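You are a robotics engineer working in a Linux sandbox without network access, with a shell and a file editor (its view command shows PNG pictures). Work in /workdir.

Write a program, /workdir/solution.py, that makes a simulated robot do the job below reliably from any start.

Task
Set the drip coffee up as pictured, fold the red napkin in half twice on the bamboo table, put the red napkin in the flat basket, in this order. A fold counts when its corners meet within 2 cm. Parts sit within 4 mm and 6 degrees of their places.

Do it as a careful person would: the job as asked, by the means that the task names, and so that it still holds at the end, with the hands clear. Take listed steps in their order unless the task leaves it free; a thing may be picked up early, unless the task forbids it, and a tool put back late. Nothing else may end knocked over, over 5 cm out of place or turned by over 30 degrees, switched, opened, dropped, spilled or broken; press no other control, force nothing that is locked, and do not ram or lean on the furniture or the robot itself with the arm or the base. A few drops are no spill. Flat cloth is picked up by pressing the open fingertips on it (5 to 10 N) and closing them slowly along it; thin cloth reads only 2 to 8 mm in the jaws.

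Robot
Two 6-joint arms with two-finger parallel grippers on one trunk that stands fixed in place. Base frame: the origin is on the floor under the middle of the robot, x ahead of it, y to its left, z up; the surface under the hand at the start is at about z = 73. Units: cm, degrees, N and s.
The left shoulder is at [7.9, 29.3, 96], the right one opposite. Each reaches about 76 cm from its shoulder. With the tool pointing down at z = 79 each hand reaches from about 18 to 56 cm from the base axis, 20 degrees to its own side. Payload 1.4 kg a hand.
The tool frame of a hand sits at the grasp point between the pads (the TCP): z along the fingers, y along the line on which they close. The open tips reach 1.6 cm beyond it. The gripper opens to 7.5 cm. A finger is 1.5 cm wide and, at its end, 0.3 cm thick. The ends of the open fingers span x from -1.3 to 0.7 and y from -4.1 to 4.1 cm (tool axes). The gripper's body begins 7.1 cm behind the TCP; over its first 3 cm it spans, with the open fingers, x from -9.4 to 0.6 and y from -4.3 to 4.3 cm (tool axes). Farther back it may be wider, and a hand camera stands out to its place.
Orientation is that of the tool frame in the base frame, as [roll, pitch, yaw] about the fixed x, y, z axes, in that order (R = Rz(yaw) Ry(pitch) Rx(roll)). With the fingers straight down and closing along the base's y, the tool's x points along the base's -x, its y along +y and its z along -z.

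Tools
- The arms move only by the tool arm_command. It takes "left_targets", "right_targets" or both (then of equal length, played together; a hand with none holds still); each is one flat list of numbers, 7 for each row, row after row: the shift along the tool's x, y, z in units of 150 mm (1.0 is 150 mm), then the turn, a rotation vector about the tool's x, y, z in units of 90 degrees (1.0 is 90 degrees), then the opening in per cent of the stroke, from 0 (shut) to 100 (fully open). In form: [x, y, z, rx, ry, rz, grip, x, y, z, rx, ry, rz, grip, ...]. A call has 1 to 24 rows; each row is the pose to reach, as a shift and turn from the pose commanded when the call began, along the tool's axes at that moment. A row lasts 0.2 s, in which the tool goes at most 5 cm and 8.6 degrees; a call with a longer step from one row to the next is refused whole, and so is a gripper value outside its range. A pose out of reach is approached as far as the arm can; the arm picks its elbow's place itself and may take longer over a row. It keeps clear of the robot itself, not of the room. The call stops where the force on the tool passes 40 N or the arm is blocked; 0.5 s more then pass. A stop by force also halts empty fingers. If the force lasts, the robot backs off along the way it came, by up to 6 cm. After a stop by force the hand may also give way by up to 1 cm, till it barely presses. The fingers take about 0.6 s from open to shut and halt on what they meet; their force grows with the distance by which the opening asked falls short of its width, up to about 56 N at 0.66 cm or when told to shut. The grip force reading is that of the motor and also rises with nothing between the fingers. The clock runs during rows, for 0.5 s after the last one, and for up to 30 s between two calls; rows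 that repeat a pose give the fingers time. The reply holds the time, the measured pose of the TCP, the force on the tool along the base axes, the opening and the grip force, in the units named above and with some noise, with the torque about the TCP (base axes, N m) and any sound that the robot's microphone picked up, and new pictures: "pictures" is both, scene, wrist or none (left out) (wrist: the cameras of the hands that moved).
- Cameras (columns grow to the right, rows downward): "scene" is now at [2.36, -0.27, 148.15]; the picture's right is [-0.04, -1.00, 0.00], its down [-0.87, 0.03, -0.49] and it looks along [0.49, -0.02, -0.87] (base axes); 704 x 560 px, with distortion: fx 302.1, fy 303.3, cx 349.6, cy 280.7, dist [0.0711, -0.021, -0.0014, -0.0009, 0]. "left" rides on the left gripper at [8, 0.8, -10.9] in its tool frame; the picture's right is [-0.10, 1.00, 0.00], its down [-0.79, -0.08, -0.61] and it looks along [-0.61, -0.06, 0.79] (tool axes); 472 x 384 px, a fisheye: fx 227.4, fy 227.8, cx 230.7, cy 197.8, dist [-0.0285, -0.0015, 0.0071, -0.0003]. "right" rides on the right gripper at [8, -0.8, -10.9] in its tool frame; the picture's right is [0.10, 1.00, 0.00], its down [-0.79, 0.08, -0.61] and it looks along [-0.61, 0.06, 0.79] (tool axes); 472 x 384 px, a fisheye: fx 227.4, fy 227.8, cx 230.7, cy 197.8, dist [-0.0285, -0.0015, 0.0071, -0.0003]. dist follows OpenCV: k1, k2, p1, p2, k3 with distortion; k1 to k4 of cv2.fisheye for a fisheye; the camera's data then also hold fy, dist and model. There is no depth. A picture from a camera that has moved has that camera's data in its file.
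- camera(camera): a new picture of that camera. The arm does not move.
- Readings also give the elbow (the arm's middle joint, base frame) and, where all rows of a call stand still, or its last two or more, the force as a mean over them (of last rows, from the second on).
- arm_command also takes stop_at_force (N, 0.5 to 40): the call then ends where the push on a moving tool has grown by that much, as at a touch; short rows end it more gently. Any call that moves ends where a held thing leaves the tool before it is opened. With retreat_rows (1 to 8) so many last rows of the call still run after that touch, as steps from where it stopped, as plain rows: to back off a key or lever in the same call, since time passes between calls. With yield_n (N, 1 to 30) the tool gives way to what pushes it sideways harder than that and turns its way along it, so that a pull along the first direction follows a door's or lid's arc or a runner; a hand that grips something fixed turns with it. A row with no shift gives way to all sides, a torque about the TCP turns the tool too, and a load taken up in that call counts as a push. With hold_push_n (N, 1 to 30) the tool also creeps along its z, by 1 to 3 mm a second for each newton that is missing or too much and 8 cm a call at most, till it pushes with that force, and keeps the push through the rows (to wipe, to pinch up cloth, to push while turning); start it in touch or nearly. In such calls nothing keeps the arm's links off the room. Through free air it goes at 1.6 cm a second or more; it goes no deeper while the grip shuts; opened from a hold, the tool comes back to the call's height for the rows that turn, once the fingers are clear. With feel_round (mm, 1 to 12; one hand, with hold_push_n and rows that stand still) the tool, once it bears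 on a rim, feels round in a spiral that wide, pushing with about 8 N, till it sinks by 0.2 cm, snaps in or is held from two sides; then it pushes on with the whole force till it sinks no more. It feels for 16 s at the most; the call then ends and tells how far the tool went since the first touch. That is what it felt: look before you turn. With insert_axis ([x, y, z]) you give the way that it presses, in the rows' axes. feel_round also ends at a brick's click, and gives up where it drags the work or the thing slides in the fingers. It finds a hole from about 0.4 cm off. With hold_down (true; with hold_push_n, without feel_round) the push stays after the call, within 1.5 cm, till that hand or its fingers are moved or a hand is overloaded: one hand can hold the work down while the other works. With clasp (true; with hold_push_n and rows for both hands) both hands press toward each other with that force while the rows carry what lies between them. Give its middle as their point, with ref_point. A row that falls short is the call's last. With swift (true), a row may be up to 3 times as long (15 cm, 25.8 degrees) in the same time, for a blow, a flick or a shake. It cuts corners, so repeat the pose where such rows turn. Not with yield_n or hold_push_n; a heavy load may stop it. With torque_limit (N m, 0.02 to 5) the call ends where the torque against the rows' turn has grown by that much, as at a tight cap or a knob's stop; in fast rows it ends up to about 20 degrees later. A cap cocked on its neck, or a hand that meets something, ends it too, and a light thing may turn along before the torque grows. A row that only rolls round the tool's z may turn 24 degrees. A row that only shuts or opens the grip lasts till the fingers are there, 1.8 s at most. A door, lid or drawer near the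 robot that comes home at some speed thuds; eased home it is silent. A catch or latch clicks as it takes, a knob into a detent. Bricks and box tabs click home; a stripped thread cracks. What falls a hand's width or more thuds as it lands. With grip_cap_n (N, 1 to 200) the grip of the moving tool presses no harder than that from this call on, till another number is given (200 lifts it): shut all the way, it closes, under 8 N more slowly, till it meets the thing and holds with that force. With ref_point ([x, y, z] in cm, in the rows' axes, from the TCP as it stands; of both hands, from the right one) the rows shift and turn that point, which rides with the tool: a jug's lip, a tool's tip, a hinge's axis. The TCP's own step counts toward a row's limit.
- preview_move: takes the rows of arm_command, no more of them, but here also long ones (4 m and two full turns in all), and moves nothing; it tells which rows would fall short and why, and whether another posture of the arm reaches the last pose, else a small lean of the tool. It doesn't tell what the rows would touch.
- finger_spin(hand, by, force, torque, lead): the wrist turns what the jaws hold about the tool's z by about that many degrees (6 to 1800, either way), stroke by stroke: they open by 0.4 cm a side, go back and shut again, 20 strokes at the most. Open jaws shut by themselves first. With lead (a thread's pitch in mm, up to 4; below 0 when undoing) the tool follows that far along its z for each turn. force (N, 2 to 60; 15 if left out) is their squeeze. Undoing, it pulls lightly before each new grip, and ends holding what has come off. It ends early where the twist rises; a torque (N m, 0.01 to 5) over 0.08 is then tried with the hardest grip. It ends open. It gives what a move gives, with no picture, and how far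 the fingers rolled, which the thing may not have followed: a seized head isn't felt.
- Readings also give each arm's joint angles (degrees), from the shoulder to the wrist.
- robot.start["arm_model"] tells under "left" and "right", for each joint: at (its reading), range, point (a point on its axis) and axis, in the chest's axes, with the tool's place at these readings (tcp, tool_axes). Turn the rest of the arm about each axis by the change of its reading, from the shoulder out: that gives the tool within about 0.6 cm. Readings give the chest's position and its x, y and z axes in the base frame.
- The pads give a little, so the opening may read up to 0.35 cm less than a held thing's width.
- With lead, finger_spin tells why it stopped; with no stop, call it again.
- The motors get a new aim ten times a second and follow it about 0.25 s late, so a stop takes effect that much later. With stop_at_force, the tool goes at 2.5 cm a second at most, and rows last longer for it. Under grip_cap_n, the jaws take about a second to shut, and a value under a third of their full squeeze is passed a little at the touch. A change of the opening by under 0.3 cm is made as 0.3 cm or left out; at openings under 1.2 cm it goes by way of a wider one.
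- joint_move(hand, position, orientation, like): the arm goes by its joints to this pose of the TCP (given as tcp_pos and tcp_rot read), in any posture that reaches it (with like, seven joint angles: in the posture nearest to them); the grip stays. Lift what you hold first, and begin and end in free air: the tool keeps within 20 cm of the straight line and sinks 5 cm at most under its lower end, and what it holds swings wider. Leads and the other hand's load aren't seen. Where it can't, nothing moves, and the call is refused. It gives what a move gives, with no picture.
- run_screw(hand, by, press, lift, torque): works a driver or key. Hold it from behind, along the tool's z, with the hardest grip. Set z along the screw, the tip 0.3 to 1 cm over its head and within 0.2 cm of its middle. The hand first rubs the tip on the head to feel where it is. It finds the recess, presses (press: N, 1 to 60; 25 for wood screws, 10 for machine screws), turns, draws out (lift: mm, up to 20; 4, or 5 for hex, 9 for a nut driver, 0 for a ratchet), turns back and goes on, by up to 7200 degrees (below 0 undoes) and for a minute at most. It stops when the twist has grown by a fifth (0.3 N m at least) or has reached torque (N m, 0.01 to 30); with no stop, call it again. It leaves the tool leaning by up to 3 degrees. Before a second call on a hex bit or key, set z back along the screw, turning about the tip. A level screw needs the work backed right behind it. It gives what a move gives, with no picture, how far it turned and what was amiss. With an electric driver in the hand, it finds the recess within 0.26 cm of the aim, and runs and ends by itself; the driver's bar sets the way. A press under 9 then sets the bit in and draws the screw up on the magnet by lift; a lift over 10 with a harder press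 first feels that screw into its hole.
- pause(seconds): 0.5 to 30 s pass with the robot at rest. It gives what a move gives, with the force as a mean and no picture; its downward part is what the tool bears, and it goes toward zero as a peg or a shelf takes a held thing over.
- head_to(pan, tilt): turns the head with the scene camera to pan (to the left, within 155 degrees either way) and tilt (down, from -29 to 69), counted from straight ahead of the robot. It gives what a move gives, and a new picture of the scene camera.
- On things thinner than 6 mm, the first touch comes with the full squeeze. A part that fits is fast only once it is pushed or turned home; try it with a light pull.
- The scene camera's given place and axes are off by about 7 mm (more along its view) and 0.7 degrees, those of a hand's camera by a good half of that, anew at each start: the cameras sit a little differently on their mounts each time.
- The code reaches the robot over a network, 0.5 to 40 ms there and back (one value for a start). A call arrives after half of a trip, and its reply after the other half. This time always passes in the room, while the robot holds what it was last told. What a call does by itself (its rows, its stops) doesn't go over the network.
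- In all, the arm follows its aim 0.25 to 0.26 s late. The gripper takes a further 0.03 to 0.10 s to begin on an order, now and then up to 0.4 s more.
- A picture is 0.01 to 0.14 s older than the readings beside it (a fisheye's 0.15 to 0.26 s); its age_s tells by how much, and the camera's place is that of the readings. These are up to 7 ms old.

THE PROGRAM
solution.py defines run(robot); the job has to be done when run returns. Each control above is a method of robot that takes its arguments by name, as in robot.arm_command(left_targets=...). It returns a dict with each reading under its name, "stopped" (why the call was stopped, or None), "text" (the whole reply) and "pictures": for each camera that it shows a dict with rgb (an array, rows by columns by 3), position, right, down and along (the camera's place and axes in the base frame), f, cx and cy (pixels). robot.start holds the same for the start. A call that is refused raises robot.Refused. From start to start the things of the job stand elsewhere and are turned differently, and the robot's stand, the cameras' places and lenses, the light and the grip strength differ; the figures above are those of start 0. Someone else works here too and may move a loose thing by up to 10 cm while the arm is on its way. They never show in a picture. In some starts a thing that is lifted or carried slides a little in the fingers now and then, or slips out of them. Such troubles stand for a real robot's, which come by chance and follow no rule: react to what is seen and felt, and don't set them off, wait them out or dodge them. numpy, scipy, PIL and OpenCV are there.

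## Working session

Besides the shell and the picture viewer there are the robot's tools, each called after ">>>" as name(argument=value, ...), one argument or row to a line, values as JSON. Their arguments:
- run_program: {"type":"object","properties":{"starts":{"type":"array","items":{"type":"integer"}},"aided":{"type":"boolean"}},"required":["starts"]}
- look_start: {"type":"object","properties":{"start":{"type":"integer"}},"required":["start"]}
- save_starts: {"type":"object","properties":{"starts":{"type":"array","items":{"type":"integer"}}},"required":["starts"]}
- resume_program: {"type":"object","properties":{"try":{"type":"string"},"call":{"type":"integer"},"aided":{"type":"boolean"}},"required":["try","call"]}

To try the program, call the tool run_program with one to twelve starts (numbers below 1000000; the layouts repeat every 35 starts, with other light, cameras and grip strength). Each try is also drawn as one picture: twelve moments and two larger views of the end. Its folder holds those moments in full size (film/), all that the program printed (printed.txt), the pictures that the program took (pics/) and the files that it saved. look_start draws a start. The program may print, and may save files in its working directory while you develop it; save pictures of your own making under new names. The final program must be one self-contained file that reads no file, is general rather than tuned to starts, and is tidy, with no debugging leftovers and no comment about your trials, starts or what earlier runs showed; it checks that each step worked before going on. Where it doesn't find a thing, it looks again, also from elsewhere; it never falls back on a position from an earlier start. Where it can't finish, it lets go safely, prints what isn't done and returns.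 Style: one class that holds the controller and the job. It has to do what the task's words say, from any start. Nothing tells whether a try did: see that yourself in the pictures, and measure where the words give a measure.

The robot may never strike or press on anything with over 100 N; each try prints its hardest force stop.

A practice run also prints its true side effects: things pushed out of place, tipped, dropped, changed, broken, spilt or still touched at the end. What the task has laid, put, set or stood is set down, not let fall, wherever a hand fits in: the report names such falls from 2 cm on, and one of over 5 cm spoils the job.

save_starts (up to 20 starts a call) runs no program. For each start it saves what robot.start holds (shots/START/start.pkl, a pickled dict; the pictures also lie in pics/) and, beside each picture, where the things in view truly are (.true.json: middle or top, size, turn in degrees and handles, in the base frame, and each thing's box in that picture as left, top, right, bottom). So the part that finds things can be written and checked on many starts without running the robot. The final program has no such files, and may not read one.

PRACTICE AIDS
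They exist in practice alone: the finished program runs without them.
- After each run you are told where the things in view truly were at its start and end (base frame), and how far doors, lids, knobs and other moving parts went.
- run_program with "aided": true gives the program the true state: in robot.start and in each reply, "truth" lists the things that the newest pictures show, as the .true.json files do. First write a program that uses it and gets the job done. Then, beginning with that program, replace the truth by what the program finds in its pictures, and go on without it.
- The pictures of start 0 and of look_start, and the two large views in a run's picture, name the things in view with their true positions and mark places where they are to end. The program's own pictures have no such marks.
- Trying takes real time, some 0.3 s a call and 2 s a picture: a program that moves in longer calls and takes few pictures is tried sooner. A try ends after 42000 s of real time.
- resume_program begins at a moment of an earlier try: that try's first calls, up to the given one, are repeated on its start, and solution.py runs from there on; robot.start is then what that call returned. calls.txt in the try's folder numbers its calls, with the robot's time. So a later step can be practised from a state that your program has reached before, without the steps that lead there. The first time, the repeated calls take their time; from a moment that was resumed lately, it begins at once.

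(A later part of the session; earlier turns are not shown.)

```bash
cd /workdir && cat tmp/x2.py && cat tmp/dbg.py && cat tmp/vars.py && cat build.sh && cat src/80_run.py && cat src/45_cloth.py
```

```text
import os
K=os.getcwd().split('start')[-1]
V=dict(aside=17,levels=8,slack=.25,force=8,force2=6,share=(.2,0,.1),follow=.45,margin=4.2,room1=3,near1=27,gap1=5,wide4=2.0,again=.7,deep1=3.5,up1=24,way1=((8,6.5),(3,3.2)),hold1=(3.7,2.5),inset1=(1.4,1.2),bias1=(-.25,.85),low1=2,thick=(0,.2,.45),wedge=.5,up4=6,open1=3,fore1=.9,drift=.7,wide2=13.5,up2=(8,20),up3=4,wait2=1.3,lean2=44,out2=.2,deep2=3.5,inset2=(1.0,1.2),far=47,land=2.9,low4=1.1,fore4=1.2,rise4=.3,open4=3.5,low2=1.6,way2=((-7,7),(-2.8,6),(-1.3,3.4)),open2=3,fore2=1.5,behind=6.9,past=.5,gap4=1.3,lift4=.2,follow4=.55,inset4=1.6,lean4=4,deep3=1.5,beyond=.6,fore3=1,low3=2,open3=3.5,lean5=3,gap5=7,stages=2,force5=6,speed5=1.3,lane=10.5,yaw5=95,gate=19,high4=3.5,high5=6,speed3=1.2,end3=5.7,tries=4,coffee=1,cap=700,stow=1)
V.update(VARS.get(int(K.split('_')[0]),{}))
def tc(s): return np.array(s.truth['red napkin']['own_corners'])
_obs=Dbg.observe
def obs(s,c,p):
    r=_obs(s,c,p)
    if 'red napkin' in s.truth and 'tea' in s.placed:
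        C=tc(s);s.P('    NAP',s.nobs-1,c[0],*(C-[0,0,73]),s.truth['red napkin'].get('lies_open'))
    return r
Dbg.observe=obs
def spot(s,hand,frame,side,within):
    f=Job.spot_corner(s,hand,frame,side,within);s.P('    hem',hand[0],within,'from',frame[:2,3],'by',f);return f
Dbg.spot_corner=spot
def pressed(s,frames,held,deep,force):
    Job.pressed(s,frames,held,deep,force)
    for h,f in frames.items():
        t=invert(f)@s.tool(h);s.P('@ pressed',h[0],'obs',s.nobs-1,'miss',held[h]-deep[h],'z %.2f'%carry(t,TIPS)[2],'roll %.1f'%(np.degrees(t[2,1])*np.sign(t[0,1])),s.tilts.get(h))
Dbg.pressed=pressed
Dbg.levelled=lambda s,w,r:s.P('@ level',*['%s %.2f F%.0f>%.1f'%(h[0],s.lever(h,w[h])/s.gap[h]*2,s.reading[h+'_force'][2],r[h]) for h in r])
_att=Job.attempt
def att(s,step,*a):
    if step.__name__=='begin': s.P(VARS.get(int(K.split('_')[0])))
    if not V['coffee'] and step.__name__ in('place','make_room'):
        if a: s.placed.append(a[0]);s.put(a[0],seat(a[0],s.poses()),[0]*6)
        return True
    if step.__name__=='stow' and not V['stow']: raise KeyboardInterrupt('end')
    if step.__name__=='fold' and not V['coffee']:
        for k in range(3):
            try: step();return True
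            except RuntimeError as e:
                s.P('>>',e)
                if 'layers' not in str(e): break
        raise KeyboardInterrupt('end')
    if step.__name__=='stow' and V.get('once',1):
        try: step();return True
        except RuntimeError as e: s.P('>>',e);s.release();s.survey();return False
    if step.__name__=='place' and getattr(s,'skip',0):
        s.placed.append(a[0]);s.missed.discard(a[0]);return True
    r=_att(s,step,*a)
    if not r: s.skip=1
    if not r: s.P('FAILED',step.__name__,*a)
    if a==('tea',): s.P('COFFEE DONE at call',s.n);pickle.dump(s.state(),open('coffee.pkl','wb'))
    if not r and step.__name__ in('place','make_room'):
        with contextlib.suppress(RuntimeError): s.release()
        if a: s.placed.append(a[0]);s.missed.discard(a[0])
        return True
    return r
Dbg.attempt=att
_note=Dbg.note
def note(s,r):
    _note(s,r)
    if r['clock']>(V['cap'] if V['coffee'] else 430): raise KeyboardInterrupt('cap')
Dbg.note=note
if not V['coffee']:
    def see(s,c,name): return None if name in s.placed else _see(s,c,name)
    _see=Dbg.see;Dbg.see=see
def _wrap(n):
    def f(s,*a):
        t=carry(s.tool('left'),TIPS);r=getattr(Job,n)(s,*a);s.P('@',n,'%.2f'%float(r),'obs',s.nobs-1,carry(s.tool('left'),TIPS)-t if n=='gauge' else '');return r
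    setattr(Dbg,n,f)
for n in('gauge','overshoot','strain'): _wrap(n)


# ======== DEBUG WRAPPER (development only)
import pickle, time, sys, traceback, copy
np.set_printoptions(precision=2, suppress=True, linewidth=220)
NM = {'server': 'coffee server', 'basket': 'flat basket', 'phin': 'phin cup', 'tea': 'small tea cup', 'pot': 'milk pot', 'lid': 'phin lid', 'press': 'phin press', 'tumbler': 'small tumbler'}
_fit = fit_edges
SHARES = []
def fit_edges(*a):
    r = _fit(*a); SHARES.append(r[1]); return r
class Dbg(Job):
    def __init__(s, robot):
        s.f = open('out.txt', 'w'); s.pk = open('log.pkl', 'wb'); s.truth = {}; s.n = 0; s.nobs = 0; s.t0 = time.time()
        Job.__init__(s, robot); s.take_truth(robot.start)
    def P(s, *a): print(*a, file=s.f, flush=True)
    def take_truth(s, r):
        for t in r.get('truth') or []: s.truth[t['name']] = t
    def where(s): return '>'.join(f.name for f in traceback.extract_stack() if f.name in Job.__dict__ and f.name not in ('run', 'note', 'play', 'glide', 'attempt', 'place', 'step', 'observe', 'go', 'fold', 'stow', 'glance'))[-60:]
    def state(s): return copy.deepcopy({k: v for k, v in s.__dict__.items() if k not in ('robot', 'f', 'pk', 'pictures', 'reading')} | {'reading': {k: v for k, v in s.reading.items() if k not in ('pictures', 'text')}})
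    def note(s, r):
        s.n += 1; s.take_truth(r); Job.note(s, r)
    def play(s, rows, look=False, **o):
        try: return Job.play(s, rows, look, **o)
        finally: s.report(rows)
    def report(s, rows):
        r = s.reading
        for h in rows:
            s.P('#%d t%.0f w%.0f' % (s.n, r['clock'], time.time() - s.t0), s.where(), h[0], len(rows[h]), s.tool(h)[:3, 3], 'lag', (s.read(h) - s.aim[h])[:3, 3], 'F', r[h + '_force'], 'gap', r[h + '_finger_gap'], r[h + '_finger_force'], (r['stopped'] or ''.join(str(v) for k, v in r.items() if 'out of reach' in k))[:90])
    def see(s, c, name):
        k = len(SHARES); r = Job.see(s, c, name)
        if SHARES[k:]: s.line += ' %s%s%s' % (name[:3], {True: ':', False: '!', None: '?'}[r], '/'.join('%d' % (100 * v) for v in SHARES[k:]))
        return r
    def observe(s, c, p):
        pickle.dump(dict(i=s.nobs, n=s.n, where=s.where(), cam=c, pic={k: v for k, v in p.items() if k != 'rgb'}, png=cv2.imencode('.png', p['rgb'])[1], state=s.state()), s.pk); s.pk.flush()
        s.line = ''; r = Job.observe(s, c, p); extra = ''
        for name in STACKING:
            if name in s.anchor and name not in s.placed and all(n in s.anchor for n in supports(name)):
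                d = s.pose(name)[:3, 3] - seat(name, s.poses())[:3, 3]; extra = ' | %s off %s tilt %.1f' % (name, d, s.off_seat(name)[2])
                sup = STACKING[name][0]
                if NM[name] in s.truth and NM[sup] in s.truth:
                    def mid(n): return carry(s.pose(n), [0, 0, {'server': .95}.get(n) or max(b[2] for b in BODIES[n]) / 2])
                    extra += ' ERR %s ttilt %s' % (mid(name) - mid(sup) - np.subtract(s.truth[NM[name]]['centre'], s.truth[NM[sup]]['centre']), s.truth[NM[name]].get('tilt'))
                break
        s.P('  obs%d' % s.nobs, c[0], s.line, extra); s.nobs += 1
        return r
def run(robot):
    j = Dbg(robot); import builtins
    def pr(*a, **k):
        if 'file' not in k: j.P('>>', *a)
        else: builtins.print(*a, **k)
    globals()['print'] = pr
    try: j.run()
    except (Exception, KeyboardInterrupt):
        j.P(traceback.format_exc()); print(traceback.format_exc()[-100:])
    j.P('END', j.n, time.process_time())

S=[1155+k for k in (4,1,2,3,5,7,9,11,13,17,26,30)]
VARS={s:dict(coffee=0) for i,s in enumerate(S)}
#!/bin/bash
cd /workdir; cat src/[0-9]*.py > tmp/core.py
cp tmp/core.py solution.py; for f in "$@"; do cat tmp/$f.py >> solution.py; done
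python3 -c "import ast;ast.parse(open('/workdir/solution.py').read())"

    # ------------------------------------------------------------ the whole job

    def release(self):
        """Sets down what the hands hold, and lets go."""
        pinching = [hand for hand in SIDE if self.holds_cloth(hand)]
        if pinching:
            for hand in pinching:
                self.settle(hand)
            drop = min(clearance([self.tool(hand)], 0, self.poses()) for hand in pinching) - 2
            self.glide({hand: [shift(z=-max(drop, 0)) @ self.aim[hand]] for hand in pinching}, speed=1.5)
        for hand in SIDE:
            if self.load(hand):
                name = self.load(hand)[0]
                self.go(hand, shift(z=STACKING[name][2] + 1.5) @ self.tool(hand), speed=1.0)
                self.stand(name, hand, *self.origin)
            elif self.gap[hand] == 0:
                self.fingers(hand, min(self.reading[hand + '_finger_gap'] + 2, STROKE))
                self.withdraw(hand, 3)

    def attempt(self, step, *arguments):
        """Does a step of the job; after a trouble it lets go, looks and tries again. Tells whether it is done."""
        for tries in range(V['tries']):
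            try:
                if tries:
                    self.release()
                    for hand in SIDE:
                        self.forget((hand, 'offset'), 1, np.full(6, 0.5))
                    self.survey()
                step(*arguments)
                return True
            except (RuntimeError, self.robot.Refused) as trouble:
                print(trouble)
        return False

    def begin(self):
        self.find_napkin()
        self.fixtures['card'] = shift(*self.pose('server')[:3, 3]) @ CARD

    def finish(self):
        self.release()
        for hand in sorted(SIDE, key=lambda hand: self.read(hand)[0, 3]):
            self.park(hand)

    def run(self):
        for hand in SIDE:
            self.see_fingers(hand, self.robot.start['pictures'][hand])
        steps = [('finding the things', self.begin), ('making room', self.make_room),
                 *((f'setting up the {name}', self.place, name) for name in STACKING),
                 ('folding the napkin', self.fold), ('putting the napkin in the basket', self.stow)]
        while steps and self.attempt(*steps[0][1:]):
            del steps[0]
        for _ in range(2):
            with contextlib.suppress(RuntimeError, self.robot.Refused):
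                self.finish()
        print('Not done: ' + ', '.join(words for words, *_ in steps) if steps else 'Done.')


def run(robot):
    Job(robot).run()


# ---------------------------------------------------------------- how the hands hold cloth

SQUARE = 30.3
CHECK = 1.94  # the period of the napkin's pattern


def strains(hand, pose, gap, poses):
    """What speaks against a pose: joint limits, reach and nearby things."""
    farther = shift(*2.5 * outward(hand, pose[:3, 3])) @ pose
    short = norm((links(hand, joints(hand, farther))[-1] - farther)[:3, 3])
    room = min(clearance([pose], gap, poses, ('table', 'basket')),
               clearance([shift(z=z) @ pose for z in (0, 2, 4, 6)], gap, {name: poses[name] for name in STACKING}) - 0.5)
    return np.array([max(6 - leeway(hand, pose), 0) / 2.2 + 2 * short, 1.7 * max(1.5 - room, 0)])


def ease(aims, poses, guesses=None, level=(), fixed=None, gap=0.0, upright=10, onward=(0, 0, 0)):
    """For each hand's spot and yaw, the tool's pose with the least swing, lean and roll that reach it with ease.

    Also returns these tilts. The hands in level keep both fingertips equally high. fixed holds the pose of a hand that stays.
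    """
    def unpack(values):
        tilts = {hand: tilt * [1, 1, hand not in level] for hand, tilt in zip(aims, values.reshape(-1, 3))}
        return {hand: tips_pose(spot, yaw + tilts[hand][0], *tilts[hand][1:]) for hand, (spot, yaw) in aims.items()}, tilts

    def faults(values):
        tools, tilts = unpack(values)
        both = {**(fixed or {}), **tools}
        parts = [[1.7 * max(margin - room_between(both), 0) if len(both) > 1 else 0]]
        for hand, tilt in tilts.items():
            parts += [(tilt - [0, upright, 0]) / ([15, 10, 1] if hand in level else [30, 40, 30]), strains(hand, shift(*onward) @ tools[hand], gap, poses)]
        return np.concatenate(parts)

    margin = 1.8 + 0.15 * max(np.ptp([spot for spot, _ in aims.values()], axis=0).max() - 14, 0)
    starts = [np.ravel([(guesses or {}).get(hand, (0, upright, 0)) for hand in aims]), np.tile([0, 30, 0], len(aims))]
    fits = [least_squares(faults, start + 0.1, x_scale=10, ftol=0.01, max_nfev=15) for start in starts]
    return unpack(min(fits, key=lambda fit: fit.cost).x)


def gathering(pose, way, start, gap, step, follow):
    """The pose and gap of a hand that has gone from one gap to another on cloth that lies toward way.

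    It follows by a share of the change, so that the inner finger stays, and rolls to keep the outer one a step lower.
    """
    pivot = shift(*carry(pose, TIPS) + way * gap / 2) @ turn(2, heading(way))
    roll = np.degrees(step / max(start + 0.3, 1.5) - step / max(gap + 0.3, 1.5))
    return shift(*way * (start - gap) * follow) @ pivot @ turn(1, roll) @ invert(pivot) @ pose, gap


def flat_frame(point, yaw):
    return shift(*point[:2], TABLE) @ turn(2, yaw)


def line_aims(frame, x, z, width, facings):
    """Each hand's spot and yaw for holding the ends of a line, x ahead of its frame and z over it."""
    return {hand: (carry(frame, [x, -SIDE[hand] * width / 2, z]), heading(frame[:2, 0]) + 90 * facing)
            for hand, facing in facings.items()}


def strip_site(poses, edge, limit):
    """Where the first fold's open side is laid, no farther left than limit: a frame with x toward the fold.

    The strip points at the robot, keeps off the other things, and lets the hands finish both folds within easy reach.
    """
    area = np.array([[x, y, 0, 2.5] for x in np.linspace(0, 19, 5) for y in np.linspace(-15, 15, 7)])
    sites = []
    for slant, y in itertools.product(range(10, 31, 4), range(-10, 36)):
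        site = flat_frame([0, y], slant - 90)
        site = shift(max(np.clip(36, edge + 4.2, edge + 5.5), 27.5) - carry(site, area[:, :3])[:, 0].min()) @ site
        balls = np.column_stack([carry(site, area[:, :3]), area[:, 3]])
        room = min(distance(balls, name, pose) for name, pose in poses.items() if name in RINGS)
        reaches = [norm(carry(site, spot)[:2] - [6, -30 * SIDE[hand]])
                   for hand, spot in (('left', [4.5, 14, 0]), ('right', [28, 0, 0]), ('right', [3.5, -14, 0]))]
        sites.append((np.sum(np.maximum(np.subtract(reaches, [56, 48, 50]), 0) ** 2) / 10 + slant / 10 + abs(y - 10) / 50
                      + 10 * max(-room, 0) + 5 * max(balls[:, 1].max() - limit, 0), len(sites), site))
    return min(sites)[2]
```

```bash
cd /workdir/tmp && cat seq.py && cat f28.py && cat f26.py && python3 seq.py 051 F1 pinl pre F2 | sed 's/{.*}//' | cut -c1-135
```

```text
# seq.py RUN [tags]: napkin offsets (relative to corner 3, packet frame) at the end of each phase
from rp import *
def phases(L):
    S=[];last=''
    for e in L:
        t=e['state']['truth'].get('red napkin');w=e['where']
        if not t or t['lies_open']>.9: continue
        if 'survey' in w: tag={'first_fold':'F1','second_fold':'F2','square_up':'SQ','swivel':'SW','draw_into_basket':'END'}.get(last)
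        else:
            last=next((n for n in('first_fold','second_fold','square_up','swivel','draw_into_basket') if n in w),last);tag=None
            if last=='second_fold': tag='opn'+e['cam'][0] if w.endswith('open_toward') else 'pre' if w.endswith('smooth>touch') else 'pin'+e['cam'][0] if w.endswith('pinch>rise') else None
            elif last=='square_up': tag='sqp' if w.endswith('pinch>rise') else 'sqo' if w.endswith('square_up>rise') or w.endswith('open_toward') else None
            elif last=='draw_into_basket': tag='cap' if w.endswith('pinch>rise') else 'cal' if w.endswith('basket>lead') else None
        if not tag: continue
        if S and S[-1][0]==tag: S.pop()
        S.append((tag,e))
    return S
def offsets(e):
    t=e['state']['truth']['red napkin'];C=np.array(t['own_corners']);one=norm(C[0]-C[1])>20
    a=heading(C[3]-C[2]) if one else heading(C.mean(0)-t['centre'])-45;R=turn(2,a)[:3,:3]
    return one,a,(C-C[3])@R,t
if __name__=='__main__':
  for d in sorted(glob.glob('/workdir/runs/'+sys.argv[1]+'*')):
    L=load(d.split('/')[-1]);o=open(d+'/out.txt').read();k=d.split('start')[-1];print(k,o.split('\n')[0][:70],[l[3:50] for l in o.split('\n') if l[:2]=='>>'][:8])
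    for tag,e in phases(L):
        if len(sys.argv)>2 and tag not in sys.argv[2:]: continue
        one,a,C,t=offsets(e);f=lambda v:'%4.1f,%4.1f,%4.1f'%tuple(v)
        if one: print('   %-4s#%d a%3.0f 0-3 %s | 1-2 %s'%(tag,e['i'],a,f(C[0]),f(C[1]-C[2])))
        else: print('   %-4s#%d a%3.0f c0 %s | c1 %s | c2 %s MAX %.1f xy %.1f'%(tag,e['i'],a,f(C[0]),f(C[1]),f(C[2]),norm(C[:,None]-C,axis=2).max(),norm(C[:,None,:2]-C[:,:2],axis=2).max()))
# f28.py run_start...: left-hand zooms through the fold-2 release and comb
from seq import *
ims=[]
for k in sys.argv[1:]:
    L=load(k.replace('_','_start'));E=[e for e in L if 'second_fold' in e['where'] and e['cam']=='left']
    i=max(n for n,e in enumerate(E) if e['where'].endswith('open_toward'))
    for n in (-1,0,1,2,4,5):
        if i+n>=len(E): ims.append(np.zeros((270,300,3),'u1'));continue
        e=E[i+n];im=pic(e)['rgb'][...,::-1];im=cv2.resize(im[50:266,115:355][::-1,::-1],(300,270),interpolation=cv2.INTER_CUBIC)
        im=np.clip(im*1.2,0,255).astype('u1');cv2.putText(im,'%s:%d %s'%(k[4:],e['i'],e['where'][-8:]),(3,14),0,.5,(0,255,255),2);ims.append(im)
cv2.imwrite('a.png',mont(ims,6))
# f26.py run_start idx...: pictures
from seq import *
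ims=[]
for k in sys.argv[1:]:
    r,ii=k.split(':');L=load(r.replace('_','_start'))
    for i in ii.split(','):
        e=[e for e in L if e['i']==int(i)][0];im=pic(e)['rgb'][...,::-1].copy();im=cv2.resize(im,(472,384));cv2.putText(im,'%s:%d %s'%(r[4:],e['i'],e['where'][-14:]),(3,14),0,.5,(0,255,255),2);ims.append(im)
cv2.imwrite('a.png',mont(ims,3))
1156  ['Done.']
   F1  #36 a  7 0-3  0.7,-2.1, 0.2 | 1-2  1.4,-0.4, 0.1
   pinl#42 a 10 0-3  0.6,-2.1, 0.3 | 1-2  0.1, 0.6, 0.2
   pre #74 a 15 c0  0.8,-1.1, 0.1 | c1  2.2,-0.6, 0.0 | c2  0.2,-0.4, 0.2 MAX 2.3 xy 2.3
   F2  #78 a 14 c0  1.0,-1.2, 0.0 | c1  2.4,-0.6, 0.0 | c2  1.7,-0.6, 0.3 MAX 2.5 xy 2.5
1157  ['the fingers did not catch the napkin', 'Not done: putting the napkin in the basket']
   F1  #42 a 14 0-3  0.6,-0.7, 0.3 | 1-2  1.2, 0.2,-0.2
   pinl#48 a 14 0-3  0.6,-0.6, 0.2 | 1-2 -0.7, 1.1,-0.3
   pre #74 a 20 c0  0.7, 0.4, 0.0 | c1 -0.7, 2.6, 0.0 | c2 -2.2, 0.9, 1.6 MAX 3.3 xy 2.9
   F2  #78 a 19 c0  0.6, 0.5, 0.0 | c1 -0.4, 2.8, 0.0 | c2 -0.9, 1.6, 0.4 MAX 2.8 xy 2.8
1158  ['Done.']
   F1  #36 a 12 0-3  0.9,-1.3, 0.3 | 1-2  1.2, 0.4, 0.0
   pinl#42 a 12 0-3 -0.4, 1.0, 0.0 | 1-2 -0.0,-0.6,-0.1
   pre #68 a 21 c0  0.1, 1.4, 0.0 | c1 -4.4,-0.1, 2.3 | c2 -5.0, 0.6, 2.6 MAX 5.8 xy 5.1
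   F2  #72 a 16 c0 -0.0, 1.4, 0.0 | c1  1.3, 0.7, 1.0 | c2 -1.0, 2.5, 0.3 MAX 3.0 xy 2.9
1159  ['the napkin does not lie in the basket', 'Not done: putting the napkin in the basket']
   F1  #36 a 10 0-3  0.1,-1.4, 0.1 | 1-2  0.5,-0.2, 0.2
   pinl#42 a 11 0-3 -0.0,-1.2, 0.0 | 1-2 -0.2,-1.4, 1.6
   pre #68 a  8 c0  0.9, 0.4, 0.0 | c1  1.3, 0.2, 0.4 | c2 -0.6,-0.4, 2.0 MAX 2.6 xy 2.0
   F2  #72 a  8 c0  0.9, 0.5, 0.0 | c1  1.7, 0.6, 0.3 | c2  0.5, 0.2, 0.7 MAX 1.8 xy 1.8
1160  ['Done.']
   F1  #36 a 11 0-3  0.5,-2.3, 1.0 | 1-2  1.0,-0.9, 0.1
   pinl#42 a 12 0-3  0.7,-2.6, 0.4 | 1-2  0.1,-1.0,-0.3
   pre #68 a 21 c0  0.7,-1.2, 0.0 | c1  0.5,-0.6, 0.9 | c2  0.5, 1.5, 0.0 MAX 2.8 xy 2.8
   F2  #72 a 21 c0  0.7,-1.3, 0.0 | c1  0.9,-0.0, 0.7 | c2  0.6, 1.6, 0.0 MAX 2.9 xy 2.9
1162  ['the fingers did not catch the napkin', 'Not done: putting the napkin in the basket']
   F1  #42 a 12 0-3  0.5,-0.7, 0.1 | 1-2  0.5,-0.0, 0.2
   pinl#51 a 12 0-3  0.5,-0.6, 0.1 | 1-2 -0.3,-0.3, 2.6
   pre #77 a 16 c0  0.7, 0.2, 0.1 | c1  2.2, 1.0, 0.4 | c2  0.1,-0.0, 2.4 MAX 3.1 xy 2.4
   F2  #81 a 18 c0  0.6, 0.1, 0.1 | c1  2.2, 1.0, 0.4 | c2  1.0, 1.2, 1.3 MAX 2.4 xy 2.4
1164  ['Done.']
   F1  #42 a 13 0-3  0.3,-1.5, 0.8 | 1-2  1.6, 0.6, 0.9
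   pinl#51 a 16 0-3  0.2,-1.2, 1.0 | 1-2 -0.1, 0.2, 1.9
   pre #89 a 28 c0  0.6,-0.6, 0.6 | c1 -1.4, 1.6, 3.2 | c2 -3.6, 1.4, 1.6 MAX 4.7 xy 4.6
   F2  #93 a 19 c0  0.7,-0.5, 0.1 | c1  4.2, 1.5, 0.1 | c2  1.4, 0.9, 1.2 MAX 4.5 xy 4.5
1166  ['the fingers did not catch the napkin', 'Not done: putting the napkin in the basket']
   F1  #48 a  5 0-3  1.1,-1.5, 0.2 | 1-2  1.6, 0.4, 0.0
   pinl#54 a  5 0-3  1.1,-1.5, 0.2 | 1-2  0.1, 0.6, 0.5
   pre #80 a  8 c0  1.2,-0.4, 0.0 | c1  1.7, 0.9, 0.2 | c2  1.6,-0.7, 1.4 MAX 2.3 xy 1.9
   F2  #84 a  8 c0  1.3,-0.4, 0.0 | c1  1.9, 1.0, 0.3 | c2  2.2,-0.6, 1.0 MAX 2.5 xy 2.3
1168  ['the napkin does not lie in the basket', 'Not done: putting the napkin in the basket']
   F1  #36 a 11 0-3  0.7,-1.9, 0.1 | 1-2  1.5, 0.2, 0.1
   pinl#42 a 11 0-3  0.7,-1.8, 0.2 | 1-2 -0.0, 0.3, 1.0
   pre #68 a 15 c0  0.2,-0.3, 0.1 | c1  1.0, 1.1, 0.0 | c2 -0.2, 1.6, 0.6 MAX 2.0 xy 1.9
   F2  #72 a 16 c0  0.3,-0.3, 0.0 | c1  1.1, 1.3, 0.0 | c2  0.0, 2.3, 0.1 MAX 2.6 xy 2.6
1172  ['Done.']
   F1  #36 a 10 0-3  0.7,-2.0, 0.7 | 1-2  1.2, 0.2, 0.0
   pinl#42 a 11 0-3  0.7,-0.6, 0.6 | 1-2 -0.0,-0.1, 0.6
   pre #74 a 13 c0  0.2, 1.0, 0.1 | c1  1.1, 1.8, 0.0 | c2 -0.3, 0.9, 0.7 MAX 2.1 xy 2.1
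   F2  #78 a 13 c0  0.2, 1.0, 0.2 | c1  1.3, 1.9, 0.0 | c2  0.2, 1.2, 0.4 MAX 2.2 xy 2.2
1181  ['Done.']
   F1  #48 a  8 0-3  0.8,-2.1, 0.1 | 1-2  2.0,-0.1, 0.1
   pinl#54 a  9 0-3  0.9,-1.9, 0.1 | 1-2  0.0, 0.0, 0.5
   pre #80 a  8 c0  0.9,-1.1, 0.0 | c1  0.0, 0.2, 0.5 | c2 -0.3, 0.0, 1.7 MAX 2.4 xy 1.6
   F2  #84 a  8 c0  1.0,-1.1, 0.0 | c1  0.1, 0.4, 0.3 | c2  0.4, 0.2, 0.3 MAX 1.8 xy 1.8
1185  ['Done.']
   F1  #42 a  7 0-3  0.6,-2.2, 0.7 | 1-2  1.0,-0.2, 0.1
   pinl#48 a  9 0-3  0.7,-1.9, 0.5 | 1-2  0.1, 0.4, 0.0
   pre #80 a 16 c0  0.6,-1.0, 0.0 | c1  1.2,-0.1, 0.0 | c2 -2.8,-0.1, 3.9 MAX 5.6 xy 4.1
   F2  #84 a 11 c0  0.8,-0.8, 0.0 | c1  1.3, 0.0, 0.0 | c2  1.7,-1.2, 0.0 MAX 2.1 xy 2.1
```

```bash
cd /workdir/tmp && python3 f28.py 051_1156 051_1157 051_1160 051_1162 051_1168
```

```text
(no output)
```

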